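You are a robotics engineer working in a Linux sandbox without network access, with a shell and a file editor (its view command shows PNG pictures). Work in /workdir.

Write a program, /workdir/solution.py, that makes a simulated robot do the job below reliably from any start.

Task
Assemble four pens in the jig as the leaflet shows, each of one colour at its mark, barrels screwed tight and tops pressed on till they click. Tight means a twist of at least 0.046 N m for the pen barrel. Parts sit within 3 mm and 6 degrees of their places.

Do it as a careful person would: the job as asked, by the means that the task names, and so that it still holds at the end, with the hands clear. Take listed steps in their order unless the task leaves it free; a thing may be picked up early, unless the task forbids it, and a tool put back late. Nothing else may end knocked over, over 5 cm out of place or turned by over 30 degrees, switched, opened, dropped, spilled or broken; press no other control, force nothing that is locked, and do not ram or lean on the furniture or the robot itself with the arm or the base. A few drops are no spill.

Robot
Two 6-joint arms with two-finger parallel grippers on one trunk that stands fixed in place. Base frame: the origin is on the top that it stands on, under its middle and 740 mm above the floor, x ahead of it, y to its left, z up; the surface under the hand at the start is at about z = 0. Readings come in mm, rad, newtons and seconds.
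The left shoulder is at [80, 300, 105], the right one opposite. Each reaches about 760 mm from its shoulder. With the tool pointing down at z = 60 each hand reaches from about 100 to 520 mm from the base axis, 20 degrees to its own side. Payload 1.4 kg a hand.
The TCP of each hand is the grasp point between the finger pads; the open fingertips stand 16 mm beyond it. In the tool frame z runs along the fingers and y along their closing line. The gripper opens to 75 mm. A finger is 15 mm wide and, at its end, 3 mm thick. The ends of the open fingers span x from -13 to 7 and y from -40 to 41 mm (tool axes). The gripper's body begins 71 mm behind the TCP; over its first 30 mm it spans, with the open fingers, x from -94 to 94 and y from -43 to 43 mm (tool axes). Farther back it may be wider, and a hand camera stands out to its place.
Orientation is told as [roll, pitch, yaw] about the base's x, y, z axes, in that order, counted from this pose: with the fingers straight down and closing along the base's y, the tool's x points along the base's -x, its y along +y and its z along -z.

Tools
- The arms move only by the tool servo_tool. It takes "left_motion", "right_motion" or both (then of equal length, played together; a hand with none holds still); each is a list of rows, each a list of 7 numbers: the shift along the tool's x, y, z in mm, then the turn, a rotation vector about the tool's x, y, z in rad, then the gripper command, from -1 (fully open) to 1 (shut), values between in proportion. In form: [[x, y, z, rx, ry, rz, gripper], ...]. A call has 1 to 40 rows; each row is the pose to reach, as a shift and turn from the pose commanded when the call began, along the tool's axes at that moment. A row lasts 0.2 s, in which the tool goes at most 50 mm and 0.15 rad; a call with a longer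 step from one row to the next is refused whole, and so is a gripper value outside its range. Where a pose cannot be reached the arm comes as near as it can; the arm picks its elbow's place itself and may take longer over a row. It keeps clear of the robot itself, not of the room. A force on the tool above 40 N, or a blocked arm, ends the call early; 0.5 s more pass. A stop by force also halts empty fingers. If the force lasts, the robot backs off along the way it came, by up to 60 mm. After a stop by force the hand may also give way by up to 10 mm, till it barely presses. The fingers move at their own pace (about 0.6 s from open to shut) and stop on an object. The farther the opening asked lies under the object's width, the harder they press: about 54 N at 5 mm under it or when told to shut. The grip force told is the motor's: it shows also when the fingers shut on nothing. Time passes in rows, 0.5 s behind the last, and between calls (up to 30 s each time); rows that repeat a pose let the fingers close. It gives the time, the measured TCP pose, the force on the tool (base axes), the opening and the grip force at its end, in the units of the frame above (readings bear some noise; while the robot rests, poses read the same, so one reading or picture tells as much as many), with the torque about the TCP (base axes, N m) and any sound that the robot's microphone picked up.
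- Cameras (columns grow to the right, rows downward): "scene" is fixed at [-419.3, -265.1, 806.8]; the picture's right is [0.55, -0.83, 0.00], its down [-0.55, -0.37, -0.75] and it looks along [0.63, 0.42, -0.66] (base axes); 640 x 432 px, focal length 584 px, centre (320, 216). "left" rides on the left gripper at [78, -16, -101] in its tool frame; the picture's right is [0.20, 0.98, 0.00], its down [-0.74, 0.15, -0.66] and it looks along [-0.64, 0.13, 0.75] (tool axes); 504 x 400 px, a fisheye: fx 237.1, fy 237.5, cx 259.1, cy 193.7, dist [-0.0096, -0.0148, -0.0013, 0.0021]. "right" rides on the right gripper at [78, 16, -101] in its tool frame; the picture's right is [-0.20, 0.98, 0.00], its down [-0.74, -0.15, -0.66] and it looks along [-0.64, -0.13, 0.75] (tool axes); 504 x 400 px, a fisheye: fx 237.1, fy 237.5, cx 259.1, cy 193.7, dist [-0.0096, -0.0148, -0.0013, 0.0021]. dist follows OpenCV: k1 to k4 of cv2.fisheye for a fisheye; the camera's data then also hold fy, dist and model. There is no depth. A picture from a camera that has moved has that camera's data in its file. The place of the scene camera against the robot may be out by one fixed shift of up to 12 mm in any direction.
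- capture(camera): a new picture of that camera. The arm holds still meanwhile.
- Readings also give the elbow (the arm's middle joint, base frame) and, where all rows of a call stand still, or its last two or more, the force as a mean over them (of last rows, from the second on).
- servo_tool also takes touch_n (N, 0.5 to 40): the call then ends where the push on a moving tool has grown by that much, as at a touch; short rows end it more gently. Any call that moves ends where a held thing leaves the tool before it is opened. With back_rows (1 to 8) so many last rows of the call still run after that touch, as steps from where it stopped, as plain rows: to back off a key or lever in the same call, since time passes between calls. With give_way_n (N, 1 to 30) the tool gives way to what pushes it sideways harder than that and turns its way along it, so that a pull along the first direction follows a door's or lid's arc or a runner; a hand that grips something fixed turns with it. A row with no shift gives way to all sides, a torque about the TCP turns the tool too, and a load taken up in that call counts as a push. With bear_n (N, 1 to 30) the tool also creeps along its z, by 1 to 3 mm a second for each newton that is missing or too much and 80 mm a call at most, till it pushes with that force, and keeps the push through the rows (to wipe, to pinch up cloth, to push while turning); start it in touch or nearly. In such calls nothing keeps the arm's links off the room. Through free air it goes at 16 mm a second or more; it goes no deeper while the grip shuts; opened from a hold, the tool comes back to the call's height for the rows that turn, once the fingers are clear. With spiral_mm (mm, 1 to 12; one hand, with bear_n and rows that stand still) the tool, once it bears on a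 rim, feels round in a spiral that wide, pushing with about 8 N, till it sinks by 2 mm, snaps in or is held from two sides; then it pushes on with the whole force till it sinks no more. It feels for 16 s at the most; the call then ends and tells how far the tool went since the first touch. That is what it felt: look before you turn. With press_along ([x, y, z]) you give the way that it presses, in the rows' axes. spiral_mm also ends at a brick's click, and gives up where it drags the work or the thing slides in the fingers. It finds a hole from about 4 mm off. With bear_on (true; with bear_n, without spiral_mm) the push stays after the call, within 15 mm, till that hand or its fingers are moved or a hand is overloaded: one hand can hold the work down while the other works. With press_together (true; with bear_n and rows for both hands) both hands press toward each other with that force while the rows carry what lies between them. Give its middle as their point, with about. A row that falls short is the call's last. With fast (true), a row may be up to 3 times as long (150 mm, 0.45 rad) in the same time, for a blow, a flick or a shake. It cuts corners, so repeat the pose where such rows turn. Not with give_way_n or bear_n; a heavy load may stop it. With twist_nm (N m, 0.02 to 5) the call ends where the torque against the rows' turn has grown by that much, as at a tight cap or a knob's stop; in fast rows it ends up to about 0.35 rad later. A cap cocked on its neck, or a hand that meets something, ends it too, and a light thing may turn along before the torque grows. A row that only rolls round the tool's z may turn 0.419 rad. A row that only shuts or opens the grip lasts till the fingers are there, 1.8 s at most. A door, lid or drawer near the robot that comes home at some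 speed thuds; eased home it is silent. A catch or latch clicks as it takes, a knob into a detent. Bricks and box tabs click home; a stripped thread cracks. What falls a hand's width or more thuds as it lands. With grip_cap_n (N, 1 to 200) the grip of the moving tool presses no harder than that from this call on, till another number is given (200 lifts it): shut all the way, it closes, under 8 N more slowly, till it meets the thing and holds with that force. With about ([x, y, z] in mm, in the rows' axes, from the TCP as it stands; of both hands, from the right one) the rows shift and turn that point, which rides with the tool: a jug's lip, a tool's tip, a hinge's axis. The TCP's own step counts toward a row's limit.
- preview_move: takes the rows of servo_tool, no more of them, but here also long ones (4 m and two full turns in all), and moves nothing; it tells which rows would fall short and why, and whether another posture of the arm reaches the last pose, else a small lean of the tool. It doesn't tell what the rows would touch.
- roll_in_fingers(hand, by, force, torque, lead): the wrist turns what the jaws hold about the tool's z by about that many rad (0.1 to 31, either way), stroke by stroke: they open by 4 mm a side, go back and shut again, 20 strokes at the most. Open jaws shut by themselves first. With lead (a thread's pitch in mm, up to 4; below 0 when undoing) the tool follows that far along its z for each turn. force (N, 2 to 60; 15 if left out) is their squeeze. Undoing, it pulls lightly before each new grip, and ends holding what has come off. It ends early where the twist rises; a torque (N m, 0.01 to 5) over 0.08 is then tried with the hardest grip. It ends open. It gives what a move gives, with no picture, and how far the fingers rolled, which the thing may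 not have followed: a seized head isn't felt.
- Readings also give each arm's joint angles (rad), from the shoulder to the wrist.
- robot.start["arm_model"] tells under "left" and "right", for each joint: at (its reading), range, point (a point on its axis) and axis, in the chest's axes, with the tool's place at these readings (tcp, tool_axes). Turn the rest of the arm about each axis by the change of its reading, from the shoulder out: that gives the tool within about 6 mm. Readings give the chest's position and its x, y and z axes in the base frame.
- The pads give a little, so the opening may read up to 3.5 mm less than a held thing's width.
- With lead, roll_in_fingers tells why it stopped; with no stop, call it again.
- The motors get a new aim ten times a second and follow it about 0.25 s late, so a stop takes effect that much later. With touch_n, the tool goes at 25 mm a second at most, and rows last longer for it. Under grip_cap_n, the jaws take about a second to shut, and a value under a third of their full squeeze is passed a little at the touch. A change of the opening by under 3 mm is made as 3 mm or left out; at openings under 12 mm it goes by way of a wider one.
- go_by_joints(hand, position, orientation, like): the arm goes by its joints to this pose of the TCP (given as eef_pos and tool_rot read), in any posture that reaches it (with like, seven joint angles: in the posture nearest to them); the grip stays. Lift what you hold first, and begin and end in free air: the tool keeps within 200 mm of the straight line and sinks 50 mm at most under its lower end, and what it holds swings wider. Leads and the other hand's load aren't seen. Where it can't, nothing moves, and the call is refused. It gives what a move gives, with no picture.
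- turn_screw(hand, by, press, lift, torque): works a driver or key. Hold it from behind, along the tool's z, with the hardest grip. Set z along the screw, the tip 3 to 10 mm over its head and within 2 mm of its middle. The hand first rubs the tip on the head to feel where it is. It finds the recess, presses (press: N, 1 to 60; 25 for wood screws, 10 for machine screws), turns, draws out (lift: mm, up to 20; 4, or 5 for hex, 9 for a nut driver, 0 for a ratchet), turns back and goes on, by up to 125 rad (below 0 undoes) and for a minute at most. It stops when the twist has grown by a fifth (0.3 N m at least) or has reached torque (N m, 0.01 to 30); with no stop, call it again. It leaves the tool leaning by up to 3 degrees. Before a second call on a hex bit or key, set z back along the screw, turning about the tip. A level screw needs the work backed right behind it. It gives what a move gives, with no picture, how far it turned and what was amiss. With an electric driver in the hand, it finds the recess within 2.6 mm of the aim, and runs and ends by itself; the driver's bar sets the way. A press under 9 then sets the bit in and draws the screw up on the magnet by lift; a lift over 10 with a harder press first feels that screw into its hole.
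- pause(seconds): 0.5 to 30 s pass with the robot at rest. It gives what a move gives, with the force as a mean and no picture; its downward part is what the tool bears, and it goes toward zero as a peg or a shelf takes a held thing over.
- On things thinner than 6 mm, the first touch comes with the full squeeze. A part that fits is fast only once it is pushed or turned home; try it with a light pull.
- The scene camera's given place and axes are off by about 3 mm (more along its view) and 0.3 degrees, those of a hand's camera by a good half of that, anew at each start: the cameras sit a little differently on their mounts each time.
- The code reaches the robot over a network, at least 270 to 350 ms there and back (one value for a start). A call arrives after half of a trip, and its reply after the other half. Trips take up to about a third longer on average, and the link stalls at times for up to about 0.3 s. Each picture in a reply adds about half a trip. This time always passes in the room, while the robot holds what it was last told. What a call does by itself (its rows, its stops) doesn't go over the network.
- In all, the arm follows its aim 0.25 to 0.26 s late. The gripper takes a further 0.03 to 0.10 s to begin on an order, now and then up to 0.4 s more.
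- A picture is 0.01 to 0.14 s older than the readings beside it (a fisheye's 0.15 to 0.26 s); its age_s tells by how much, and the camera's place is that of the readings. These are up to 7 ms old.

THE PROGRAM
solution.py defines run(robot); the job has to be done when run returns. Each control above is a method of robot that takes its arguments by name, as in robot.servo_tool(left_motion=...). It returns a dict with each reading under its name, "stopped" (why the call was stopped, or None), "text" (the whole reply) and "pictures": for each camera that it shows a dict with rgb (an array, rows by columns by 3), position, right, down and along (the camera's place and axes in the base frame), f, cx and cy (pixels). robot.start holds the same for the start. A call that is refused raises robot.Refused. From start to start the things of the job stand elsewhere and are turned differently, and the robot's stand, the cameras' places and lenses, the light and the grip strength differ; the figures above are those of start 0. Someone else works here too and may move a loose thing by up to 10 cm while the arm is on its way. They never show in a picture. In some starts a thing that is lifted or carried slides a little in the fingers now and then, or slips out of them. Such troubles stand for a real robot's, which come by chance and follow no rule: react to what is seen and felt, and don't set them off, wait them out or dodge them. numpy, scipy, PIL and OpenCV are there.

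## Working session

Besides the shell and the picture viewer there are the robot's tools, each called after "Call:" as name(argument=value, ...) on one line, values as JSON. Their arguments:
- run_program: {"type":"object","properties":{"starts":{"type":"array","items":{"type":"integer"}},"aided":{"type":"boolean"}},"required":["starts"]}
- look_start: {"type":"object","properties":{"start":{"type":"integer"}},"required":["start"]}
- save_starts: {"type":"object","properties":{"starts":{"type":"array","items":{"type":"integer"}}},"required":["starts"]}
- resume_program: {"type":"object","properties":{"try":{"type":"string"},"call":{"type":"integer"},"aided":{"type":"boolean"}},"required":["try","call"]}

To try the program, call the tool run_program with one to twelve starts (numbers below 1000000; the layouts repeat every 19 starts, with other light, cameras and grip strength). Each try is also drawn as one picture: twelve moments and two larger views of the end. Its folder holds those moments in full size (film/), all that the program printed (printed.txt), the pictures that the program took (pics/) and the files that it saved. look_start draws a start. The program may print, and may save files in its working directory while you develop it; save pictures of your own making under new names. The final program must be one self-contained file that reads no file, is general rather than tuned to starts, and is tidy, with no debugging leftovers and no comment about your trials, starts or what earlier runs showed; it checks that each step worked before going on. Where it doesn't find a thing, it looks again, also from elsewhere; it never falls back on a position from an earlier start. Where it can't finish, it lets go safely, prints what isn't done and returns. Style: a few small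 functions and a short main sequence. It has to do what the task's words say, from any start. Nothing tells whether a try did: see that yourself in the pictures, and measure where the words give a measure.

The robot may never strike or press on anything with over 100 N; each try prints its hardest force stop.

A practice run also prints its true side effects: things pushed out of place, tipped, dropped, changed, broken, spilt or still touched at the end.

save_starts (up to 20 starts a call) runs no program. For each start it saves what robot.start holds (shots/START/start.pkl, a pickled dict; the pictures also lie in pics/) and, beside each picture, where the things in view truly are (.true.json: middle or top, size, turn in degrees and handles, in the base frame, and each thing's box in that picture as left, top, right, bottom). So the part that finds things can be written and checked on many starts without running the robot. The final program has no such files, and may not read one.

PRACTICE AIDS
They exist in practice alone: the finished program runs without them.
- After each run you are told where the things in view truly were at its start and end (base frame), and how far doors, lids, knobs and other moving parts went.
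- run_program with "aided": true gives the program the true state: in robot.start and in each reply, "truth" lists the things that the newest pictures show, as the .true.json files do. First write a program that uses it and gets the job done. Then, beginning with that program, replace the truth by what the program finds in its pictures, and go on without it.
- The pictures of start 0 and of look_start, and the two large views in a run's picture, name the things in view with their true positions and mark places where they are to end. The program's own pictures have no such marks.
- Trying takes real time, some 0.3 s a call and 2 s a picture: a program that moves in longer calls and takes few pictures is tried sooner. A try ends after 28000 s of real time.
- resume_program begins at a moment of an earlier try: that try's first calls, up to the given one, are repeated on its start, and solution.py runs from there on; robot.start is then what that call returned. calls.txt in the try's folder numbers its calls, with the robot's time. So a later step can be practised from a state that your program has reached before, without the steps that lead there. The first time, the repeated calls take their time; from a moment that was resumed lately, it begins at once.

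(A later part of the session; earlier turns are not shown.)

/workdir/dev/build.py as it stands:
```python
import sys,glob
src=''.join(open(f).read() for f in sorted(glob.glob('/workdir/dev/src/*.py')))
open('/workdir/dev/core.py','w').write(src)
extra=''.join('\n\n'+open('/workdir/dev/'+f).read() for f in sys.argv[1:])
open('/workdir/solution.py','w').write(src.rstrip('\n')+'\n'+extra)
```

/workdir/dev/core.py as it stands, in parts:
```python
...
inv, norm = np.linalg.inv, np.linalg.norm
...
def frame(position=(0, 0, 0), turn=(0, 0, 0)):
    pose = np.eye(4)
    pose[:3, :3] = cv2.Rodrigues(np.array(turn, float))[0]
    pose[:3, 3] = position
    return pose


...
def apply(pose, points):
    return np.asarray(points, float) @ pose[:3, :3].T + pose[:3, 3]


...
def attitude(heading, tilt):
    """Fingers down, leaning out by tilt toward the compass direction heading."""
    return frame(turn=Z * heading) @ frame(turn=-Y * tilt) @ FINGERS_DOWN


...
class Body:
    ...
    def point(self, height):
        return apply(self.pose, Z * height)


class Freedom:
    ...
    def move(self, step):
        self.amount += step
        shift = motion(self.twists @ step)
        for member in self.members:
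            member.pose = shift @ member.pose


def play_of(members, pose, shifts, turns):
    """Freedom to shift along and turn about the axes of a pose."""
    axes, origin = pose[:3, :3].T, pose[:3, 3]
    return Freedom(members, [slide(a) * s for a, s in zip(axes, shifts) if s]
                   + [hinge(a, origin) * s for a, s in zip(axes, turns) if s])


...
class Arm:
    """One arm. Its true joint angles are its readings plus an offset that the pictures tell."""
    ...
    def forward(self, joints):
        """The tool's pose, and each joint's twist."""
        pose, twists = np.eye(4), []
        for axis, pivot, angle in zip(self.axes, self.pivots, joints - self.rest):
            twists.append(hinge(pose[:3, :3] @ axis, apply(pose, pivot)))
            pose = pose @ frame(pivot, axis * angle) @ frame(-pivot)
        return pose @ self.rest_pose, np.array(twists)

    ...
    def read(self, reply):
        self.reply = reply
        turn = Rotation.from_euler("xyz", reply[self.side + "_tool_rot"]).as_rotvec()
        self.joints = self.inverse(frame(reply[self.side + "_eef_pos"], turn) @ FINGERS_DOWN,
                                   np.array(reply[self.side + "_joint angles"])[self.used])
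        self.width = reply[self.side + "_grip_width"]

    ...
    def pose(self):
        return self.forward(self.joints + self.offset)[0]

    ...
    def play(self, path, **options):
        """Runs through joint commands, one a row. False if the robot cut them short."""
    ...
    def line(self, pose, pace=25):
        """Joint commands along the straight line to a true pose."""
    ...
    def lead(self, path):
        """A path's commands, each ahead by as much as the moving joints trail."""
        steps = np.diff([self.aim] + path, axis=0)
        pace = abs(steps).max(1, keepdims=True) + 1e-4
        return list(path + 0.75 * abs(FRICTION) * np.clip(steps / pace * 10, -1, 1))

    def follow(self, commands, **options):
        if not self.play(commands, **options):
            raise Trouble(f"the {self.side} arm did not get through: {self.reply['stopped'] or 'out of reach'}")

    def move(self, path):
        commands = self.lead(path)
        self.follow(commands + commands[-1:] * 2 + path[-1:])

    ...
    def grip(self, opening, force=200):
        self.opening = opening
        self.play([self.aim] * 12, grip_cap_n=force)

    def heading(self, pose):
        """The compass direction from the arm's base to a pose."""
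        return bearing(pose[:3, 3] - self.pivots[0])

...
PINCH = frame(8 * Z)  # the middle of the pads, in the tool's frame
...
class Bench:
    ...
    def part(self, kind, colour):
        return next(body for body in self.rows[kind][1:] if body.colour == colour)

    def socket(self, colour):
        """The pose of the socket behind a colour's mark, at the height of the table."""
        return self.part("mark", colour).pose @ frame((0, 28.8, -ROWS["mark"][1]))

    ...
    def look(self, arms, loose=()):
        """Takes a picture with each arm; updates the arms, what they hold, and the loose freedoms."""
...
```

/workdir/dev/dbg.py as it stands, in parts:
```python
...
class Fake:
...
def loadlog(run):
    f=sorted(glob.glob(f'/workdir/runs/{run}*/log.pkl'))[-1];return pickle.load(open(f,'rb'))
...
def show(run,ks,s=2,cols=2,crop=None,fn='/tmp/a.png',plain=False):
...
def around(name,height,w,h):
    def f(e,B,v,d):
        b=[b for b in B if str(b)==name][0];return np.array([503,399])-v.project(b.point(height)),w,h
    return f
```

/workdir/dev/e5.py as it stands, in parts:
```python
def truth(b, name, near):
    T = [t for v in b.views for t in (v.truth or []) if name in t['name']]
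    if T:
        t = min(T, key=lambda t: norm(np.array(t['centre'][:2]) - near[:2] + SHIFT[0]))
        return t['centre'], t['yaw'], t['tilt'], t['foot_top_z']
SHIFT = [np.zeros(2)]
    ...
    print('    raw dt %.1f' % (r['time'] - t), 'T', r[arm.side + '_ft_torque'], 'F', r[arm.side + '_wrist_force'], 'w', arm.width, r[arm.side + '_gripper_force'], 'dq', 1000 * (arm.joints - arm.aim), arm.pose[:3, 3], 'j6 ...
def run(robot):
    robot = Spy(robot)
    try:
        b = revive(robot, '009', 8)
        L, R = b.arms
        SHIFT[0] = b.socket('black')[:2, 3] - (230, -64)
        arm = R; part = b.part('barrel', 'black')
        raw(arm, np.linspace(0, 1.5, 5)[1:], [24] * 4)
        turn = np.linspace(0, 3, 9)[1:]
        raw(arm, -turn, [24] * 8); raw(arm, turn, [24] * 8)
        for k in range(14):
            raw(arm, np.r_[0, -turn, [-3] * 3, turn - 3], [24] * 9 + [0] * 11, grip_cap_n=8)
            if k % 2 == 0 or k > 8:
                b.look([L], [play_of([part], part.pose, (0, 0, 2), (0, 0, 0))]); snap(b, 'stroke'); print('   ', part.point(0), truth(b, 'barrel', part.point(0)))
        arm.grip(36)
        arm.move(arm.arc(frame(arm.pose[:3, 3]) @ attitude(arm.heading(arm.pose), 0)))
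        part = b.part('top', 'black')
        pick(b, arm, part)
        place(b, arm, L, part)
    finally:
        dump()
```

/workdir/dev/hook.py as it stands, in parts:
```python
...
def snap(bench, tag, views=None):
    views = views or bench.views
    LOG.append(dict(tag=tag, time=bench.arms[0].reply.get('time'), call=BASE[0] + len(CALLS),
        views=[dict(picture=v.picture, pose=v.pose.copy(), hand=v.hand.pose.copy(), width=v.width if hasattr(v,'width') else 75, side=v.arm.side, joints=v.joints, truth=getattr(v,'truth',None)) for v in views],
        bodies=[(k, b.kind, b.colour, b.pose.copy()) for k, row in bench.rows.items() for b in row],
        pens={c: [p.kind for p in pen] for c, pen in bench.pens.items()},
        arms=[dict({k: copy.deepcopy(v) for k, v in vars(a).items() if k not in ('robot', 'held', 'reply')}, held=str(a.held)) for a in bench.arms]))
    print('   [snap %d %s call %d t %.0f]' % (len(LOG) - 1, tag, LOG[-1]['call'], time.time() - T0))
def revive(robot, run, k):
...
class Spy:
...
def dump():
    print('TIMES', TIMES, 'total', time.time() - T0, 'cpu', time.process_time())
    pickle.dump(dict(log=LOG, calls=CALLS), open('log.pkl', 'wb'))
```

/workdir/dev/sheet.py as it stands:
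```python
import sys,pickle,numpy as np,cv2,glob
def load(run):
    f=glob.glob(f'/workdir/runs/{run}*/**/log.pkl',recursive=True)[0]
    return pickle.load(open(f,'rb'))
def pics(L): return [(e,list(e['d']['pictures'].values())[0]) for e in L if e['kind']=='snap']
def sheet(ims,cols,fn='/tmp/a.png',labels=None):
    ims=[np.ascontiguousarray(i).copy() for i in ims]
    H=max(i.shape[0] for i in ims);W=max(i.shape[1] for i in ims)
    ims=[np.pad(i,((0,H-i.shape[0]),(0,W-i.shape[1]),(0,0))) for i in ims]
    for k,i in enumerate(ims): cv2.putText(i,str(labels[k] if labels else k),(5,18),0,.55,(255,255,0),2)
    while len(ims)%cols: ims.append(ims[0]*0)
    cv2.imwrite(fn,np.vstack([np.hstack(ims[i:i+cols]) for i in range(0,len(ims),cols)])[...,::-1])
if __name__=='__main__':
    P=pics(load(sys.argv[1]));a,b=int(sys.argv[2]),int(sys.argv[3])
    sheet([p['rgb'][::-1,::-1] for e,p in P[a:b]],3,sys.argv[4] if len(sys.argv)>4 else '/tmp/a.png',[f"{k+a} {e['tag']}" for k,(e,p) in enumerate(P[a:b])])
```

Call:
resume_program(try="009_start0", call=147, aided=true)

```text
start 0: the program ran to its end; ended at 605 s after 72 calls; force stops 0; side effects: none; picture: runs/010_start0/film.png
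truly, at the start (base frame, mm): pen grip middle [305.0, 205.0, 33.0], turned -90.0 degrees; ink refill middle [254.0, 264.0, 52.0], turned -90.0 degrees; pen grip middle [205.0, 205.0, 33.0], turned -80.0 degrees; ink refill middle [354.0, 264.0, 52.0], turned -90.0 degrees; pen grip middle [355.0, 205.0, 33.0], turned -70.0 degrees; pen grip middle [255.0, 205.0, 33.0], turned -60.0 degrees; ink refill middle [304.0, 264.0, 52.0], turned -90.0 degrees; pen barrel middle [355.0, -160.0, 38.0], turned -90.0 degrees; pen top middle [205.0, -232.0, 42.0], turned -90.0 degrees; pen barrel middle [255.0, -160.0, 38.0], turned -90.0 degrees; pen top middle [305.0, -232.0, 42.0], turned -90.0 degrees; pen barrel middle [305.0, -160.0, 38.0], turned -90.0 degrees; pen top middle [255.0, -232.0, 42.0], turned -90.0 degrees; pen barrel middle [205.0, -160.0, 38.0], turned -90.0 degrees; pen top middle [355.0, -232.0, 42.0], turned -90.0 degrees; large thumb nut middle [280.0, 430.0, 16.0], turned 90.0 degrees
truly, at the end (base frame, mm): pen grip middle [305.0, 205.0, 33.0], turned -71.0 degrees; ink refill middle [254.0, 264.0, 52.0], turned -90.0 degrees; pen grip middle [205.0, 205.0, 33.0], turned -80.0 degrees; ink refill middle [354.0, 264.0, 52.0], turned -90.0 degrees; pen grip middle [355.0, 205.0, 33.0], turned -70.0 degrees; ink refill middle [204.0, 264.0, 52.0], turned -90.0 degrees; pen grip middle [230.0, -64.0, 34.0], turned -89.0 degrees; pen barrel middle [355.0, -160.0, 38.0], turned -90.0 degrees; pen top middle [205.0, -232.0, 42.0], turned -90.0 degrees; pen barrel middle [255.0, -160.0, 38.0], turned -90.0 degrees; pen top middle [305.0, -232.0, 42.0], turned -90.0 degrees; pen barrel middle [305.0, -160.0, 38.0], turned -90.0 degrees; pen top middle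 [255.0, -232.0, 42.0], turned -90.0 degrees; pen barrel middle [229.0, -63.0, 91.0], turned -76.0 degrees; pen top middle [228.0, -64.0, 126.0], turned -92.0 degrees; large thumb nut middle [220.0, 430.0, 16.0], turned 90.0 degrees
0, 126.0])
    raw dt 6.9 T [0.05, -0.02, 0.08] F [4.4, 3.7, 3.7] w 13.4 6.5 dq [   8.87   19.52  -26.85    9.97   -9.49 -120.28] [241.66 -66.23 127.4 ] j6 1.19
   [snap 9 stroke call 174 t 152]
    [241.62 -66.54  58.81] ([230.0, -63.0, 91.0], -82.0, 1, [56.0, 126.0])
PICK black top tilt 10.0 heading 69.0
   [snap 10 hover top call 180 t 162]
   [  0.38  -1.12 -32.86] [ -8.72  15.25 -24.87  -5.28  23.44  39.  ]
   [snap 11 at top call 182 t 165]
   [ 0.2  -1.29 -0.37] [ -8.24  16.02 -25.91  -3.25  22.71  38.83] 15.0
   [snap 12 at top call 184 t 169]
   [-0.43 -0.54 -0.65] [ -8.47  16.04 -26.    -3.62  24.02  40.55] 15.0
   width 11.9 54.5
   [snap 13 over top call 191 t 182]
   hold [ 0.   -0.06 -0.26] [-0.18  0.01 -0.98] 16.0
      read [ 0.84 -0.2   0.44]
      read [ 0.54 -1.13 -1.12]
      read [ 0.11  0.7  -0.  ]
      read [ 0.64 -0.3  -0.28]
   [snap 14 aim top call 197 t 201]
   miss [ 1.3  -2.42 -0.83] lean [-0.01 -0.  ] hold [-0.44 -0.11 -0.2 ] 12.0 [241.41 -63.17 126.51]
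      read [-0.02 -0.63  0.49]
      read [-0.25 -0.   -0.29]
   [snap 15 aim top call 201 t 214]
   miss [ 0.37 -1.6  -0.01] lean [ 0. -0.] hold [-0.53 -0.13 -0.27] 12.0 [240.73 -61.54 126.45]
      read [ 0.08 -0.33  0.6 ]
   [snap 16 aim top call 204 t 222]
   miss [-0.38 -0.61  0.42] lean [-0. -0.] hold [-0.59 -0.17 -0.06] 13.0 [240.69 -61.2  126.53]
   push [239.97 -62.12 101.93] to [240.69 -61.2  102.53] F [-0.1, -0.1, -0.7] dq [ 1.52 -3.64  6.47 -1.87  2.06  0.49] 11.9
   push [239.08 -63.02  98.19] to [240.69 -61.2   96.53] F [-3.1, -3.0, -1.5] dq [  1.58 -17.84  13.12  -3.28   0.79  -1.95] 11.9
   [snap 17 set top call 208 t 232]
    [239.78 -62.9   98.13] ([228.0, -62.0, 126.0], -92.0, 1, [98.0, 153.0])
   push [239.65 -62.83  97.4 ] to [239.83 -62.18  86.53] F [-0.9, -1.3, 4.6] dq [  0.78 -23.2  -17.57  19.85   2.17  -0.29] 11.9
   push [240.51 -63.23  96.53] to [239.83 -62.18  76.53] F [-1.8, -3.0, 10.5] dq [ -0.04 -39.44 -35.85  38.61   5.4   -0.14] 11.9
   [snap 18 pressed top call 212 t 246]
    [240.29 -63.25  97.1 ] ([228.0, -63.0, 124.0], -92.0, 2, [97.0, 152.0])
   [snap 19 in top call 215 t 251]
    [240.6  -63.79  98.44] [-0.03 -0.03] ([229.0, -64.0, 126.0], -92.0, 2, [99.0, 153.0])
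   [snap 20 left top call 219 t 257]
    [240.3  -63.2   97.92] [-0.03 -0.01] [241.4 -66.2  -0. ] ([228.0, -64.0, 126.0], -92.0, 2, [98.0, 153.0])
TIMES {'servo_tool': [43, 164.17250895500183, 738], 'capture': [29, 28.91096520423889, 0]} total 256.7243502140045 cpu 6.891148282
```

```bash
cd /workdir; head -42 runs/010_start0/printed.txt | cut -c1-600; cd dev; python3 -c "
from dbg import *
show('010',[0,9,13,14,16,17,18,19,20],s=3,cols=6,crop=around('black grip',105,110,180))"
```

```text
    raw dt 384.2 T [-0.06, 0.05, -0.01] F [3.5, 4.2, 2.6] w 23.8 0.1 dq [   7.69   16.55  -21.59   12.93   -4.22 -116.62] [241.15 -68.34 126.8 ] j6 1.19
    raw dt 2.4 T [-0.06, -0.03, -0.01] F [3.7, 3.2, 2.8] w 23.8 0.1 dq [ -2.84  15.63 -15.41   7.19   0.75 116.85] [240.25 -70.09 128.14] j6 -1.28
    raw dt 2.4 T [0.0, -0.02, 0.01] F [4.1, 4.3, 2.0] w 23.8 0.0 dq [   6.9    13.1   -16.16    5.67   -4.13 -119.2 ] [241.55 -68.34 126.33] j6 1.19
    raw dt 5.8 T [0.02, 0.04, 0.03] F [3.2, 3.7, 4.2] w 13.1 12.1 dq [  4.73   8.25 -14.83   7.18 -10.73 -70.39] [241.74 -66.59 127.63] j6 1.24
   [snap 0 stroke call 152 t 67]
    [242.54 -66.23  59.16] ([233.0, -65.0, 94.0], 117.0, 3, [58.0, 129.0])
    raw dt 6.8 T [0.05, 0.0, 0.04] F [3.4, 3.8, 3.4] w 13.0 10.9 dq [   3.43   14.33  -20.17    4.71  -11.01 -118.56] [242.47 -67.28 127.22] j6 1.19
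    raw dt 6.1 T [0.04, -0.01, 0.05] F [3.8, 3.7, 2.2] w 13.3 5.9 dq [   3.54   15.25  -23.61    6.64   -9.07 -122.41] [242.86 -67.38 127.73] j6 1.19
   [snap 1 stroke call 155 t 78]
    [242.88 -66.1   59.06] ([234.0, -65.0, 93.0], 141.0, 4, [58.0, 129.0])
    raw dt 7.0 T [0.01, 0.0, 0.09] F [3.9, 4.1, 3.4] w 13.3 6.3 dq [  6.99  11.89 -18.36   7.98  -7.25 -70.13] [242.15 -66.08 127.34] j6 1.24
    raw dt 6.3 T [0.0, -0.03, 0.05] F [3.8, 4.7, 3.5] w 13.3 5.6 dq [  5.04  13.9  -20.43   9.38  -7.82 -72.14] [242.64 -66.31 127.33] j6 1.24
   [snap 2 stroke call 158 t 91]
    [242.94 -66.08  59.05] ([234.0, -65.0, 92.0], 171.0, 4, [57.0, 128.0])
    raw dt 6.8 T [0.06, -0.04, 0.01] F [3.8, 3.8, 3.6] w 13.3 5.4 dq [   5.39   14.91  -21.45    5.3    -7.81 -120.57] [242.46 -67.26 127.24] j6 1.19
    raw dt 6.3 T [0.01, 0.08, 0.1] F [3.2, 4.5, 2.8] w 13.2 10.3 dq [   9.12   11.5   -17.47    4.62  -20.78 -121.88] [239.46 -65.68 127.78] j6 1.19
   [snap 3 stroke call 161 t 104]
    [242.54 -66.23  59.05] ([233.0, -65.0, 91.0], -76.0, 3, [56.0, 127.0])
    raw dt 7.8 T [0.11, -0.03, 0.09] F [4.7, 4.1, 2.7] w 13.2 4.6 dq [  5.73  11.09 -15.91  12.61 -11.23 -22.78] [241.82 -65.23 127.2 ] j6 1.29
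    raw dt 6.2 T [0.06, -0.01, 0.09] F [3.7, 4.2, 2.3] w 13.4 11.3 dq [   5.36   10.67  -16.83    1.52  -14.55 -127.48] [241.35 -66.93 127.53] j6 1.18
   [snap 4 stroke call 164 t 118]
    [241.63 -66.54  58.88] ([231.0, -64.0, 91.0], -83.0, 1, [56.0, 126.0])
    raw dt 6.8 T [0.06, 0.01, 0.06] F [3.0, 3.2, 2.0] w 13.3 7.2 dq [   8.8    13.25  -20.37    4.12   -6.37 -118.09] [241.87 -66.72 127.36] j6 1.19
   [snap 5 stroke call 166 t 124]
    [241.47 -66.59  58.87] ([230.0, -63.0, 91.0], -82.0, 1, [56.0, 126.0])
    raw dt 6.9 T [0.04, 0.05, 0.06] F [2.9, 3.9, 3.2] w 13.4 7.5 dq [   7.03   17.46  -19.32    4.12  -13.95 -120.14] [241.26 -66.33 126.29] j6 1.19
   [snap 6 stroke call 168 t 132]
    [241.81 -66.48  58.82] ([231.0, -63.0, 91.0], -82.0, 1, [56.0, 126.0])
    raw dt 6.7 T [0.12, -0.04, 0.03] F [1.8, 3.9, 2.7] w 13.3 7.5 dq [   8.14    9.44  -16.44    2.95   -8.94 -119.72] [241.17 -67.12 127.56] j6 1.19
   [snap 7 stroke call 170 t 139]
    [241.52 -66.57  58.81] ([230.0, -63.0, 91.0], -82.0, 1, [56.0, 126.0])
    raw dt 6.7 T [0.04, 0.03, 0.06] F [4.1, 3.9, 2.8] w 13.4 7.3 dq [   8.14   17.39  -20.67    3.65   -9.34 -118.91] [241.87 -66.33 126.42] j6 1.19
   [snap 8 stroke call 172 t 145]
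    [241.55 -66.56  58.81] ([230.0, -63.0, 91.0], -82.0, 1, [56.0, 126.0])
    raw dt 6.9 T [0.05, -0.02, 0.08] F [4.4, 3.7, 3.7] w 13.4 6.5 dq [   8.87   19.52  -26.85    9.97   -9.49 -120.28] [241.66 -66.23 127.4 ] j6 1.19
   [snap 9 stroke call 174 t 152]
    [241.62 -66.54  58.81] ([230.0, -63.0, 91.0], -82.0, 1, [56.0, 126.0])
PICK black top tilt 10.0 heading 69.0
   [snap 10 hover top call 180 t 162]
   [  0.38  -1.12 -32.86] [ -8.72  15.25 -24.87  -5.28  23.44  39.  ]
   [snap 11 at top call 182 t 165]
   [ 0.2  -1.29 -0.37] [ -8.24  16.02 -25.91  -3.25  22.71  38.83] 15.0
```

View /tmp/a.png

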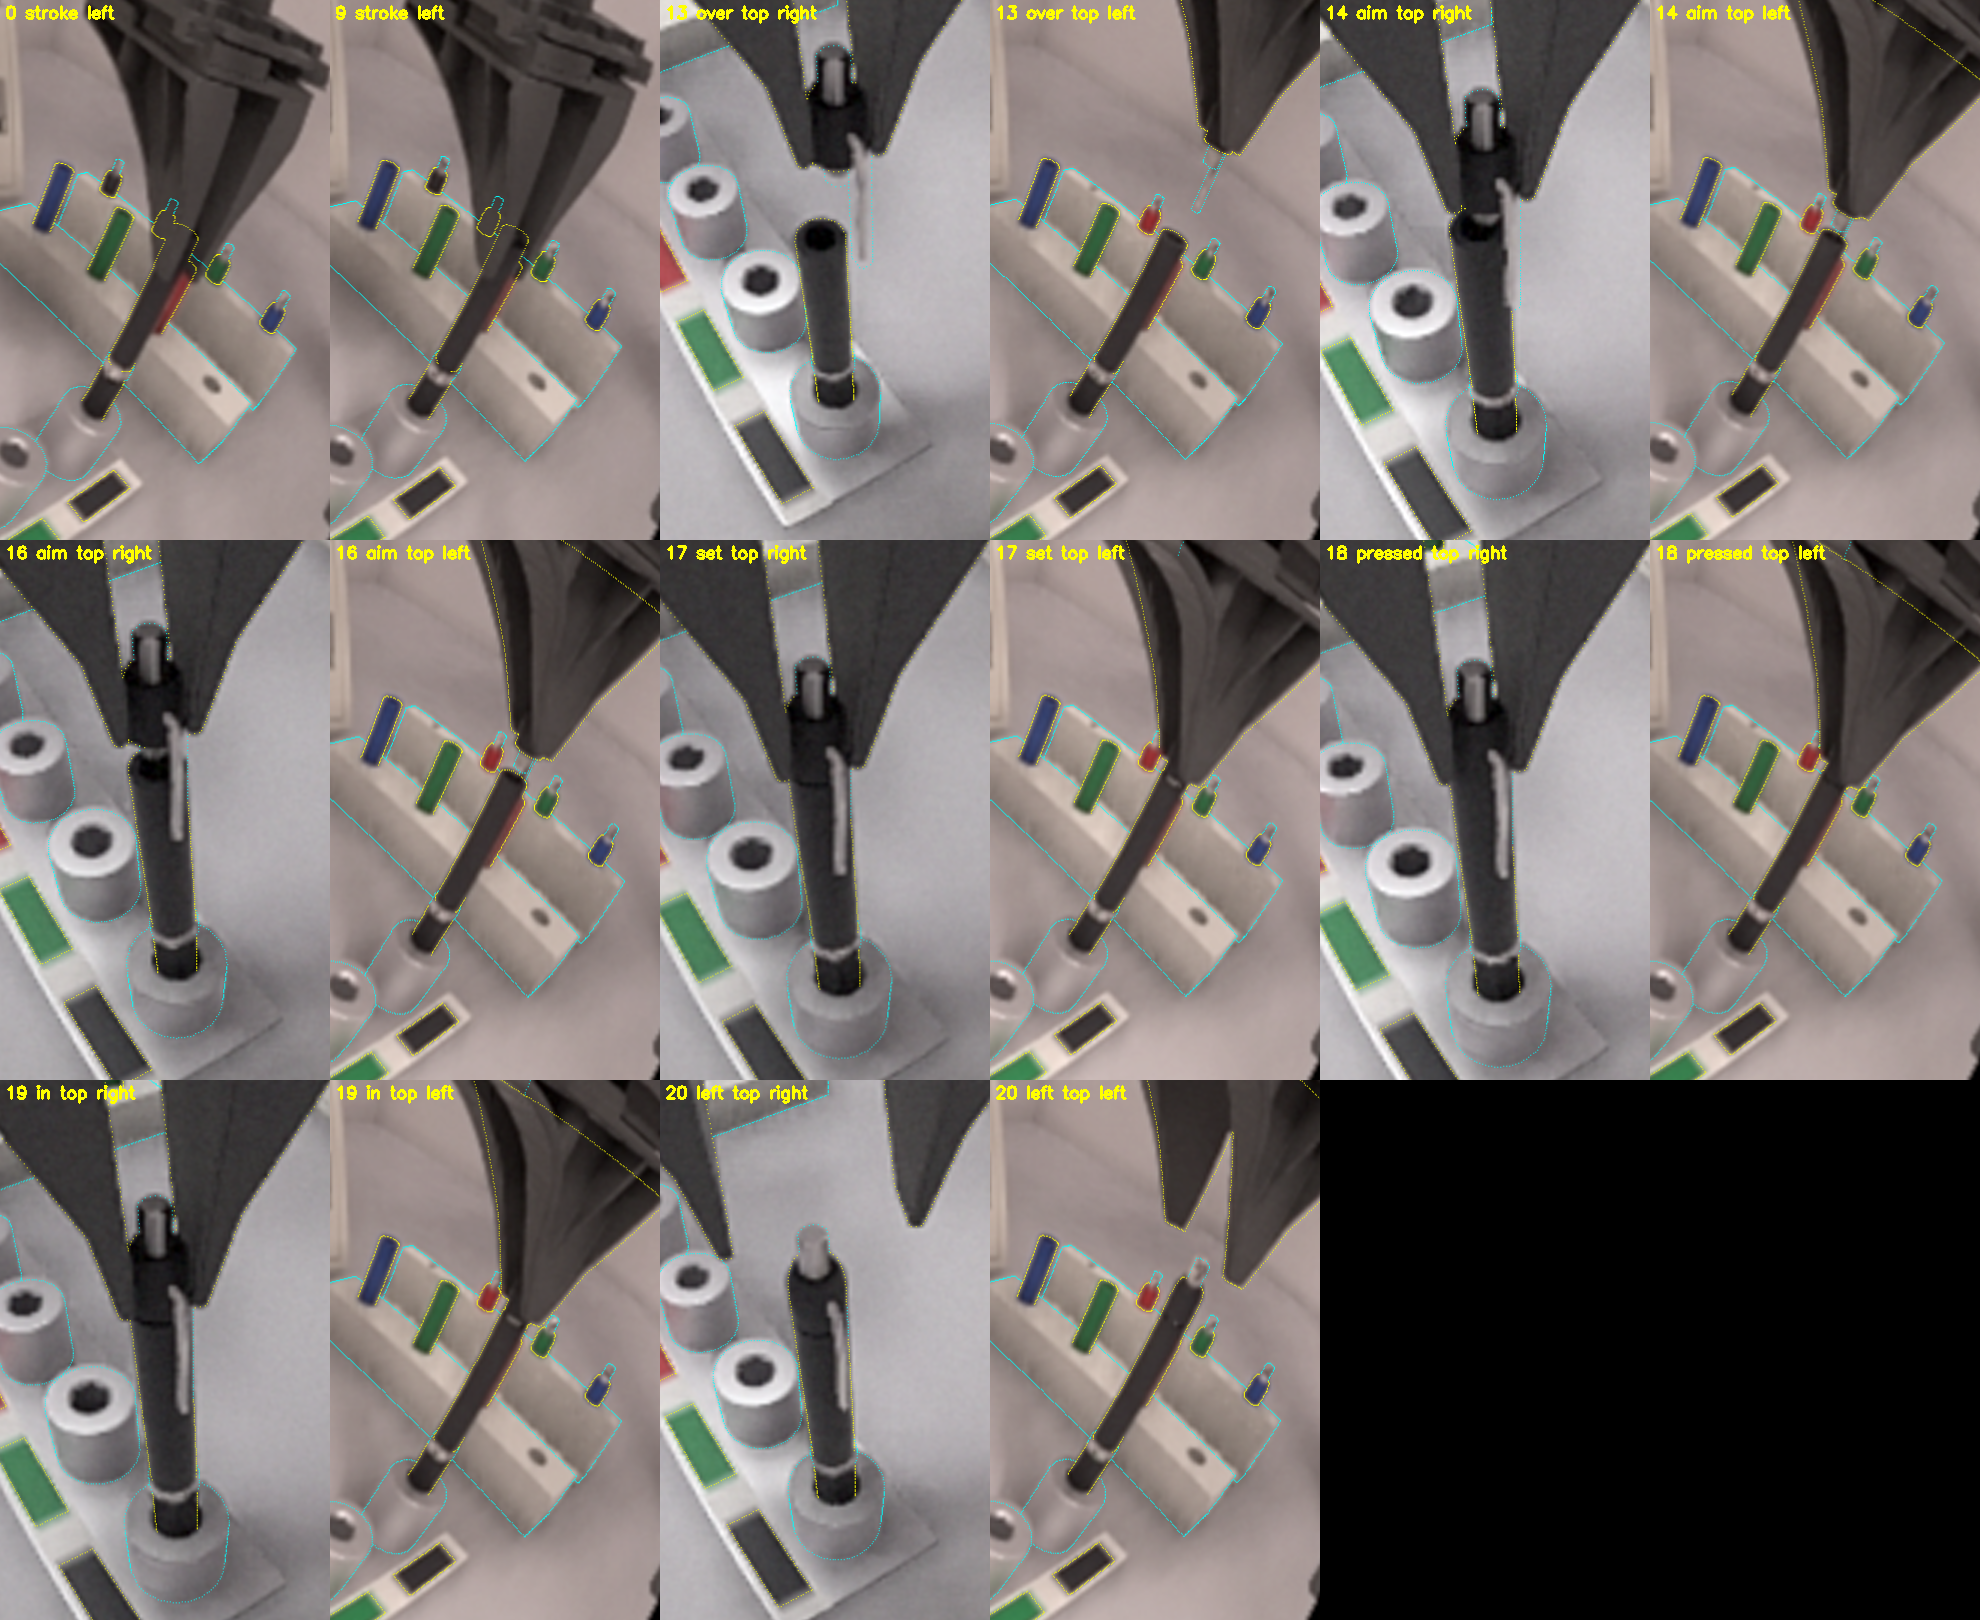

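```bash
cd /workdir/dev; cat > t14.py <<'E'
from dbg import *
S=pickle.load(open('/workdir/shots/0/start.pkl','rb'))
D=loadlog('010');C=D['calls']
for n in (0,1,2,3):
    print(C[n][2]['right_joint angles'],C[n][2]['right_tool_rot'],C[n][2]['time'],np.array(C[n][1]['right_motion'])[:,5])
print(C[62][2]['text'])
print(S['arm_model']['right'])
a=Arm(Fake(S),'right')
for n in (57,58,61,62,65):
    r=C[n][2];a.read(r);P,tw=a.forward(a.joints)
    F=np.array(r['right_wrist_force']);T=np.array(r['right_ft_torque'])
    tau=tw[:,:3]@T+(tw[:,3:]+np.cross(tw[:,:3],P[:3,3]))@F/1000
    print(n,F,T,tau,'per N z',(tw[:,3:]+np.cross(tw[:,:3],P[:3,3]))[:,2])
E
python3 t14.py
```

```text
[0.777, 0.133, 0.0, 1.679, 1.36, 1.536, 1.194] [-0.016, 0.044, -0.417] 384.2 [0.38 0.75 1.12 1.5 ]
[1.061, 0.117, 0.0, 1.691, 1.354, 1.536, -1.278] [0.03, -0.028, 2.339] 386.6 [-0.38 -0.75 -1.12 -1.5  -1.88 -2.25 -2.62 -3.  ]
[0.777, 0.131, 0.0, 1.684, 1.353, 1.536, 1.19] [-0.011, 0.042, -0.415] 389.0 [0.38 0.75 1.12 1.5  1.88 2.25 2.62 3.  ]
[0.775, 0.126, 0.0, 1.686, 1.353, 1.529, 1.239] [-0.009, 0.047, -0.466] 394.8 [ 0.   -0.38 -0.75 -1.12 -1.5  -1.88 -2.25 -2.62 -3.   -3.   -3.   -3.   -2.62 -2.25 -1.88 -1.5  -1.12 -0.75 -0.38  0.  ]
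time: 594.0
left_eef_pos: [249.2, 158.2, 163.6]
left_tool_rot: [-0.021, -0.251, -0.534]
left_wrist_force: [-0.7, -0.3, 0.1]
left_ft_torque: [-0.02, 0.02, -0.01]
left_grip_width: 35.8
left_gripper_force: 0.1
left_joint angles: [0.628, -0.19, 0.0, 1.829, 1.25, 1.573, 0.091]
left_elbow: [36.0, 317.1, 363.9]
right_eef_pos: [229.9, -65.3, 143.5]
right_tool_rot: [0.022, -0.201, 1.257]
right_wrist_force: [-1.8, -3.0, 10.5]
right_ft_torque: [-0.05, 0.05, 0.02]
right_grip_width: 11.9
right_gripper_force: 54.3
right_joint angles: [0.942, 0.058, 0.0, 1.677, 1.222, 1.487, -0.309]
right_elbow: [80.9, -271.8, 369.0]
right joints allow a turn about the tool's z of: [2.443, -1.745]
chest position: [-0.0, -0.1, 105.2]
chest axes: [[1.0, 0.0, 0.0001], [0.0, 1.0, 0.0], [-0.0001, 0.0, 1.0]]
{'at': [0.00855, 0.44174, 0.0, 1.28701, 1.42471, 1.56137, 0.01309], 'range': [[-2.58309, 3.01942], [-1.53589, 2.05949], [0.0, 0.0], [0.03491, 3.05433], [-1.53589, 1.53589], [0.03491, 3.10669], [-2.05949, 2.05949]], 'point': [[60.0, -300.0, -40.9], [80.0, -299.8, 0.0], [80.0, -299.8, 0.0], [192.8, -298.8, 238.7], [444.2, -296.7, 259.4], [482.9, -296.4, 185.0], [442.9, -296.4, 150.2]], 'axis': [[0.0, 0.0, 1.0], [-0.0086, 1.0, 0.0], [0.0, 0.0, 0.0], [-0.0086, 1.0, 0.0], [-0.0086, 1.0, 0.0], [-0.9999, -0.0086, 0.0117], [-0.0118, 0.0093, -0.9999]], 'slides': [False, False, False, False, False, False, False], 'tcp': [397.4, -295.0, 19.7], 'tool_axes': [[-0.9999, 0.0045, 0.0118], [0.0046, 0.9999, 0.0093], [-0.0118, 0.0093, -0.9999]]}
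57 [-0.1 -0.1 -0.7] [0.04 0.02 0.03] [ 0.04  0.16  0.18  0.01 -0.05 -0.02] per N z [   0.   -272.55 -245.61    5.35   -0.82    1.51]
58 [-3.1 -3.  -1.5] [ 0.02 -0.05  0.03] [ 0.25  0.19  1.27  0.99 -0.1   0.05] per N z [   0.   -270.85 -248.22    3.13   -0.93    1.42]
61 [-0.9 -1.3  4.6] [-0.05 -0.01  0.04] [ 0.03 -1.27 -0.76  0.42  0.03 -0.02] per N z [   0.   -270.37 -250.63    0.81   -0.94    1.29]
62 [-1.8 -3.  10.5] [-0.05  0.05  0.02] [-0.07 -2.9  -1.82  0.89  0.03  0.03] per N z [   0.   -269.82 -254.58   -3.04   -0.41    0.94]
65 [-0.1 -0.9  0.7] [-0.05 -0.02 -0.05] [-0.18 -0.19  0.03  0.22  0.13  0.04] per N z [   0.   -269.69 -254.71   -3.35   -0.31    0.9 ]
```

```bash
cd /workdir/dev; python3 - <<'E'
s=open('/workdir/dev/e5.py').read()
i=s.index('def run(robot)')
s=s[:i]+'''def run(robot):
    robot = Spy(robot)
    try:
        b = revive(robot, '010', 17)
        L, R = b.arms
        SHIFT[0] = b.socket('black')[:2, 3] - (230, -64)
        arm = R; part = b.part('top', 'black')
        q0 = arm.joints.copy(); K = np.array([80, 80, 80, 10, 10, 10.])
        P, tw = arm.forward(q0 + arm.offset); p = apply(P, 8 * Z)
        lever = (tw[:, 3:] + np.cross(tw[:, :3], p))[:, 2] / 1000; print(lever * 1000)
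        for F in (8, 12, 16, 20, 24, 28, 32, 36, 0):
            arm.follow(list(np.linspace(arm.aim, q0 - lever * F / K, 5)[1:]) + [q0 - lever * F / K] * 3)
            r = arm.reply
            print(F, 'F', r['right_wrist_force'], r['right_ft_torque'], 'moved', 1000 * (arm.joints - q0), arm.pose[:3, 3] - P[:3, 3])
            if 'click' in r['text']: print(r['text']); print({k: v for k, v in r.items() if not k.startswith(('left', 'right', 'chest', 'text', 'truth'))})
            if F in (20, 28, 36, 0): b.look([L]); snap(b, 'press'); print('    ', truth(b, 'top', part.point(0)), truth(b, 'barrel', part.point(0)))
        arm.grip(36); arm.held = None; b.pens['black'].append(part)
        arm.move(arm.line(frame(Z * 25) @ arm.forward(arm.aim + arm.offset)[0], 8))
        b.look([arm, L], [play_of([part], part.pose, (1, 1, 3), (.02, .02, 0))]); snap(b, 'left'); print('   ', part.point(0), truth(b, 'top', part.point(0)))
    finally:
        dump()
'''
open('/workdir/dev/e6.py','w').write(s)
s=s[:i]+'''def run(robot):
    robot = Spy(robot)
    try:
        b = revive(robot, '010', 9)
        L, R = b.arms
        SHIFT[0] = b.socket('black')[:2, 3] - (230, -64)
        arm = R; part = b.part('barrel', 'black')
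        arm.grip(24)
        def at(h): return frame(part.point(57)) @ attitude(arm.heading(part.pose) + h, 0) @ inv(PINCH)
        def torques():
            T = []
            for k in range(3):
                arm.play([arm.aim] * 5); T.append(arm.reply['right_ft_torque'][2])
            return T, arm.reply['right_wrist_force'], arm.width, arm.reply['right_gripper_force'], 1000 * (arm.joints - arm.aim)
        for F in (0, 6, 10, 15, 22, 32, 54):
            arm.move(arm.line(at(0.4)))
            if F == 0: b.look([arm, L]); snap(b, 'x')
            if F: arm.grip(0, F)
            arm.follow(arm.lead(arm.line(at(-0.4))))
            print(F, *torques())
            arm.grip(24)
            b.look([L]); print('    ', truth(b, 'barrel', part.point(0)), truth(b, 'grip', part.point(0)))
    finally:
        dump()
'''
open('/workdir/dev/e7.py','w').write(s)
E
python3 build.py hook.py e7.py
```

```text
(no output)
```

Call:
resume_program(try="010_start0", call=174, aided=true)

```text
start 0: the program ran to its end; ended at 628 s after 58 calls; force stops 0; side effects: none; picture: runs/011_start0/film.png
truly, at the start (base frame, mm): pen grip middle [305.0, 205.0, 33.0], turned -90.0 degrees; ink refill middle [254.0, 264.0, 52.0], turned -90.0 degrees; pen grip middle [205.0, 205.0, 33.0], turned -80.0 degrees; ink refill middle [354.0, 264.0, 52.0], turned -90.0 degrees; pen grip middle [355.0, 205.0, 33.0], turned -70.0 degrees; pen grip middle [255.0, 205.0, 33.0], turned -60.0 degrees; ink refill middle [304.0, 264.0, 52.0], turned -90.0 degrees; pen barrel middle [355.0, -160.0, 38.0], turned -90.0 degrees; pen top middle [205.0, -232.0, 42.0], turned -90.0 degrees; pen barrel middle [255.0, -160.0, 38.0], turned -90.0 degrees; pen top middle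 [305.0, -232.0, 42.0], turned -90.0 degrees; pen barrel middle [305.0, -160.0, 38.0], turned -90.0 degrees; pen top middle [255.0, -232.0, 42.0], turned -90.0 degrees; pen barrel middle [205.0, -160.0, 38.0], turned -90.0 degrees; pen top middle [355.0, -232.0, 42.0], turned -90.0 degrees; large thumb nut middle [280.0, 430.0, 16.0], turned 90.0 degrees
truly, at the end (base frame, mm): pen grip middle [305.0, 205.0, 33.0], turned -71.0 degrees; ink refill middle [254.0, 264.0, 52.0], turned -90.0 degrees; pen grip middle [205.0, 205.0, 33.0], turned -80.0 degrees; ink refill middle [354.0, 264.0, 52.0], turned -90.0 degrees; pen grip middle [355.0, 205.0, 33.0], turned -70.0 degrees; ink refill middle [204.0, 264.0, 52.0], turned -90.0 degrees; pen grip middle [230.0, -64.0, 34.0], turned -86.0 degrees; pen barrel middle [355.0, -160.0, 38.0], turned -90.0 degrees; pen top middle [205.0, -232.0, 42.0], turned -90.0 degrees; pen barrel middle [255.0, -160.0, 38.0], turned -90.0 degrees; pen top middle [305.0, -232.0, 42.0], turned -90.0 degrees; pen barrel middle [305.0, -160.0, 38.0], turned -90.0 degrees; pen top middle [255.0, -232.0, 42.0], turned -90.0 degrees; pen barrel middle [230.0, -64.0, 91.0], turned -73.0 degrees; pen top middle [355.0, -232.0, 42.0], turned -90.0 degrees; leaflet middle [544.0, -29.0, 133.0], turned -99.0 degrees
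   [snap 0 x call 178 t 98]
0 [0.08, 0.09, 0.07] [3.4, 5.1, 2.5] 24.2 0.1 [  6.09  15.32  -6.     4.89  -6.8  -10.62]
     ([230.0, -63.0, 91.0], -80.0, 1, [56.0, 126.0]) ([230.0, -64.0, 34.0], -93.0, 1, [4.0, 64.0])
6 [0.06, 0.08, 0.09] [4.6, 6.1, 2.4] 13.2 5.6 [  8.84  10.13  -9.92   5.14  -4.41 -12.06]
     ([230.0, -64.0, 91.0], -81.0, 0, [56.0, 126.0]) ([230.0, -64.0, 34.0], -93.0, 0, [4.0, 64.0])
10 [0.11, 0.11, 0.1] [2.1, 3.1, 1.7] 13.1 10.1 [  7.23  10.05 -15.71   0.89  -3.25 -12.44]
     ([230.0, -64.0, 91.0], -81.0, 0, [56.0, 126.0]) ([230.0, -64.0, 34.0], -94.0, 0, [4.0, 64.0])
15 [0.14, 0.14, 0.14] [3.6, 5.0, 3.6] 13.0 15.6 [  5.51   7.54 -11.77   0.82  -5.74 -14.18]
     ([230.0, -64.0, 91.0], -81.0, 0, [56.0, 126.0]) ([230.0, -64.0, 34.0], -94.0, 0, [4.0, 64.0])
22 [0.12, 0.11, 0.09] [1.9, 3.1, 2.1] 13.0 20.3 [  6.14   8.79 -15.68  -0.2   -4.49 -18.48]
     ([230.0, -64.0, 91.0], -81.0, 0, [56.0, 126.0]) ([230.0, -64.0, 34.0], -94.0, 0, [4.0, 64.0])
32 [0.16, 0.17, 0.18] [3.1, 4.7, 2.6] 12.7 29.4 [  7.37   8.39 -15.2    0.32  -2.59 -17.42]
     ([230.0, -64.0, 91.0], -81.0, 0, [56.0, 126.0]) ([230.0, -64.0, 34.0], -94.0, 0, [4.0, 64.0])
54 [0.35, 0.27, 0.33] [2.7, 5.1, 2.7] 12.5 54.0 [ 11.03   8.66 -15.15  -1.46  -1.85 -33.61]
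     ([230.0, -64.0, 91.0], -73.0, 0, [56.0, 126.0]) ([230.0, -64.0, 34.0], -86.0, 0, [4.0, 64.0])
TIMES {'servo_tool': [49, 130.57707619667053, 460], 'capture': [9, 8.17418885231018, 0]} total 231.66986346244812 cpu 2.72032646
```

```bash
cd /workdir/dev; cat ../runs/011*/printed.txt; python3 build.py hook.py e6.py
```

```text
   [snap 0 x call 178 t 98]
0 [0.08, 0.09, 0.07] [3.4, 5.1, 2.5] 24.2 0.1 [  6.09  15.32  -6.     4.89  -6.8  -10.62]
     ([230.0, -63.0, 91.0], -80.0, 1, [56.0, 126.0]) ([230.0, -64.0, 34.0], -93.0, 1, [4.0, 64.0])
6 [0.06, 0.08, 0.09] [4.6, 6.1, 2.4] 13.2 5.6 [  8.84  10.13  -9.92   5.14  -4.41 -12.06]
     ([230.0, -64.0, 91.0], -81.0, 0, [56.0, 126.0]) ([230.0, -64.0, 34.0], -93.0, 0, [4.0, 64.0])
10 [0.11, 0.11, 0.1] [2.1, 3.1, 1.7] 13.1 10.1 [  7.23  10.05 -15.71   0.89  -3.25 -12.44]
     ([230.0, -64.0, 91.0], -81.0, 0, [56.0, 126.0]) ([230.0, -64.0, 34.0], -94.0, 0, [4.0, 64.0])
15 [0.14, 0.14, 0.14] [3.6, 5.0, 3.6] 13.0 15.6 [  5.51   7.54 -11.77   0.82  -5.74 -14.18]
     ([230.0, -64.0, 91.0], -81.0, 0, [56.0, 126.0]) ([230.0, -64.0, 34.0], -94.0, 0, [4.0, 64.0])
22 [0.12, 0.11, 0.09] [1.9, 3.1, 2.1] 13.0 20.3 [  6.14   8.79 -15.68  -0.2   -4.49 -18.48]
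     ([230.0, -64.0, 91.0], -81.0, 0, [56.0, 126.0]) ([230.0, -64.0, 34.0], -94.0, 0, [4.0, 64.0])
32 [0.16, 0.17, 0.18] [3.1, 4.7, 2.6] 12.7 29.4 [  7.37   8.39 -15.2    0.32  -2.59 -17.42]
     ([230.0, -64.0, 91.0], -81.0, 0, [56.0, 126.0]) ([230.0, -64.0, 34.0], -94.0, 0, [4.0, 64.0])
54 [0.35, 0.27, 0.33] [2.7, 5.1, 2.7] 12.5 54.0 [ 11.03   8.66 -15.15  -1.46  -1.85 -33.61]
     ([230.0, -64.0, 91.0], -73.0, 0, [56.0, 126.0]) ([230.0, -64.0, 34.0], -86.0, 0, [4.0, 64.0])
TIMES {'servo_tool': [49, 130.57707619667053, 460], 'capture': [9, 8.17418885231018, 0]} total 231.66986346244812 cpu 2.72032646
```

Call:
resume_program(try="010_start0", call=208, aided=true)

```text
start 0: the program ran to its end; ended at 614 s after 17 calls; force stops 0; side effects: none; picture: runs/012_start0/film.png
truly, at the start (base frame, mm): pen grip middle [305.0, 205.0, 33.0], turned -90.0 degrees; ink refill middle [254.0, 264.0, 52.0], turned -90.0 degrees; pen grip middle [205.0, 205.0, 33.0], turned -80.0 degrees; ink refill middle [354.0, 264.0, 52.0], turned -90.0 degrees; pen grip middle [355.0, 205.0, 33.0], turned -70.0 degrees; pen grip middle [255.0, 205.0, 33.0], turned -60.0 degrees; ink refill middle [304.0, 264.0, 52.0], turned -90.0 degrees; pen barrel middle [355.0, -160.0, 38.0], turned -90.0 degrees; pen top middle [205.0, -232.0, 42.0], turned -90.0 degrees; pen barrel middle [255.0, -160.0, 38.0], turned -90.0 degrees; pen top middle [305.0, -232.0, 42.0], turned -90.0 degrees; pen barrel middle [305.0, -160.0, 38.0], turned -90.0 degrees; pen top middle [255.0, -232.0, 42.0], turned -90.0 degrees; pen barrel middle [205.0, -160.0, 38.0], turned -90.0 degrees; pen top middle [355.0, -232.0, 42.0], turned -90.0 degrees; large thumb nut middle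 [280.0, 430.0, 16.0], turned 90.0 degrees
truly, at the end (base frame, mm): pen grip middle [305.0, 205.0, 33.0], turned -71.0 degrees; ink refill middle [254.0, 264.0, 52.0], turned -90.0 degrees; pen grip middle [205.0, 205.0, 33.0], turned -80.0 degrees; ink refill middle [354.0, 264.0, 52.0], turned -90.0 degrees; pen grip middle [355.0, 205.0, 33.0], turned -70.0 degrees; ink refill middle [204.0, 264.0, 52.0], turned -90.0 degrees; pen grip middle [230.0, -64.0, 34.0], turned -90.0 degrees; pen barrel middle [355.0, -160.0, 38.0], turned -90.0 degrees; pen top middle [205.0, -232.0, 42.0], turned -90.0 degrees; pen barrel middle [255.0, -160.0, 38.0], turned -90.0 degrees; pen top middle [305.0, -232.0, 42.0], turned -90.0 degrees; pen barrel middle [305.0, -160.0, 38.0], turned -90.0 degrees; pen top middle [255.0, -232.0, 42.0], turned -90.0 degrees; pen barrel middle [229.0, -62.0, 91.0], turned -77.0 degrees; pen top middle [228.0, -63.0, 124.0], turned -92.0 degrees; large thumb nut middle [220.0, 430.0, 16.0], turned 90.0 degrees
[   0.   -276.4  -253.17   -1.87    2.41    0.17]
8 F [0.4, 0.6, 6.7] [-0.02, -0.04, -0.02] moved [-1.24  0.46  1.91 -0.52  0.73  0.65] [ 0.2  -0.51 -0.6 ]
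12 F [-1.0, -1.4, 8.7] [-0.02, -0.11, 0.01] moved [-2.33  2.55  2.86  0.   -0.43 -0.63] [ 0.19 -0.81 -1.42]
16 F [0.2, 1.9, 15.4] [-0.05, -0.1, 0.0] moved [-0.62  2.98  5.21 -0.93  0.29 -0.01] [-0.31 -0.8  -2.13]
   TEXT 212 ['heard: snap']
20 F [0.0, 1.3, 15.9] [-0.01, -0.04, 0.02] moved [-0.58  5.85  6.55 -0.44  1.96  0.79] [-0.31 -1.19 -3.24]
   [snap 0 press call 213 t 96]
     ([228.0, -63.0, 124.0], -92.0, 0, [97.0, 151.0]) ([229.0, -62.0, 91.0], -77.0, 2, [55.0, 126.0])
24 F [-0.4, -0.5, 19.7] [0.04, -0.1, 0.03] moved [-0.58  5.74  8.26 -2.04  1.96  0.79] [-0.31 -1.19 -3.64]
28 F [-0.9, -0.6, 22.2] [0.06, -0.15, 0.03] moved [ 1.1  12.91  8.58 -0.3   2.75  0.03] [-0.71 -1.18 -5.67]
   [snap 1 press call 216 t 104]
     ([228.0, -63.0, 124.0], -92.0, 0, [97.0, 151.0]) ([229.0, -62.0, 91.0], -77.0, 2, [55.0, 126.0])
32 F [1.0, 0.5, 25.4] [0.11, -0.19, -0.02] moved [ 1.54 18.04 11.99  0.63  2.69  0.02] [-1.32 -1.76 -7.91]
36 F [0.3, 0.5, 30.5] [0.08, -0.26, 0.06] moved [ 0.61 18.39 13.23  0.08  2.88 -0.94] [-1.12 -2.07 -8.31]
   [snap 2 press call 219 t 112]
     ([228.0, -63.0, 124.0], -92.0, 0, [97.0, 151.0]) ([229.0, -62.0, 90.0], -77.0, 2, [55.0, 126.0])
0 F [1.1, 0.0, -0.9] [0.01, 0.0, -0.02] moved [-1.42  1.18  3.56 -0.    1.61  0.33] [ 0.09 -1.01 -1.21]
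   [snap 3 press call 221 t 117]
     ([228.0, -63.0, 124.0], -92.0, 0, [97.0, 151.0]) ([229.0, -62.0, 91.0], -77.0, 2, [56.0, 126.0])
   [snap 4 left call 225 t 123]
    [239.81 -62.95  96.8 ] ([228.0, -63.0, 124.0], -92.0, 2, [97.0, 152.0])
TIMES {'servo_tool': [11, 30.986979484558105, 82], 'capture': [6, 6.198380947113037, 0]} total 122.50737929344177 cpu 1.625557116
```

```bash
cd /workdir/dev; cat ../runs/012*/printed.txt
```

```text
[   0.   -276.4  -253.17   -1.87    2.41    0.17]
8 F [0.4, 0.6, 6.7] [-0.02, -0.04, -0.02] moved [-1.24  0.46  1.91 -0.52  0.73  0.65] [ 0.2  -0.51 -0.6 ]
12 F [-1.0, -1.4, 8.7] [-0.02, -0.11, 0.01] moved [-2.33  2.55  2.86  0.   -0.43 -0.63] [ 0.19 -0.81 -1.42]
16 F [0.2, 1.9, 15.4] [-0.05, -0.1, 0.0] moved [-0.62  2.98  5.21 -0.93  0.29 -0.01] [-0.31 -0.8  -2.13]
   TEXT 212 ['heard: snap']
20 F [0.0, 1.3, 15.9] [-0.01, -0.04, 0.02] moved [-0.58  5.85  6.55 -0.44  1.96  0.79] [-0.31 -1.19 -3.24]
   [snap 0 press call 213 t 96]
     ([228.0, -63.0, 124.0], -92.0, 0, [97.0, 151.0]) ([229.0, -62.0, 91.0], -77.0, 2, [55.0, 126.0])
24 F [-0.4, -0.5, 19.7] [0.04, -0.1, 0.03] moved [-0.58  5.74  8.26 -2.04  1.96  0.79] [-0.31 -1.19 -3.64]
28 F [-0.9, -0.6, 22.2] [0.06, -0.15, 0.03] moved [ 1.1  12.91  8.58 -0.3   2.75  0.03] [-0.71 -1.18 -5.67]
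   [snap 1 press call 216 t 104]
     ([228.0, -63.0, 124.0], -92.0, 0, [97.0, 151.0]) ([229.0, -62.0, 91.0], -77.0, 2, [55.0, 126.0])
32 F [1.0, 0.5, 25.4] [0.11, -0.19, -0.02] moved [ 1.54 18.04 11.99  0.63  2.69  0.02] [-1.32 -1.76 -7.91]
36 F [0.3, 0.5, 30.5] [0.08, -0.26, 0.06] moved [ 0.61 18.39 13.23  0.08  2.88 -0.94] [-1.12 -2.07 -8.31]
   [snap 2 press call 219 t 112]
     ([228.0, -63.0, 124.0], -92.0, 0, [97.0, 151.0]) ([229.0, -62.0, 90.0], -77.0, 2, [55.0, 126.0])
0 F [1.1, 0.0, -0.9] [0.01, 0.0, -0.02] moved [-1.42  1.18  3.56 -0.    1.61  0.33] [ 0.09 -1.01 -1.21]
   [snap 3 press call 221 t 117]
     ([228.0, -63.0, 124.0], -92.0, 0, [97.0, 151.0]) ([229.0, -62.0, 91.0], -77.0, 2, [56.0, 126.0])
   [snap 4 left call 225 t 123]
    [239.81 -62.95  96.8 ] ([228.0, -63.0, 124.0], -92.0, 2, [97.0, 152.0])
TIMES {'servo_tool': [11, 30.986979484558105, 82], 'capture': [6, 6.198380947113037, 0]} total 122.50737929344177 cpu 1.625557116
```

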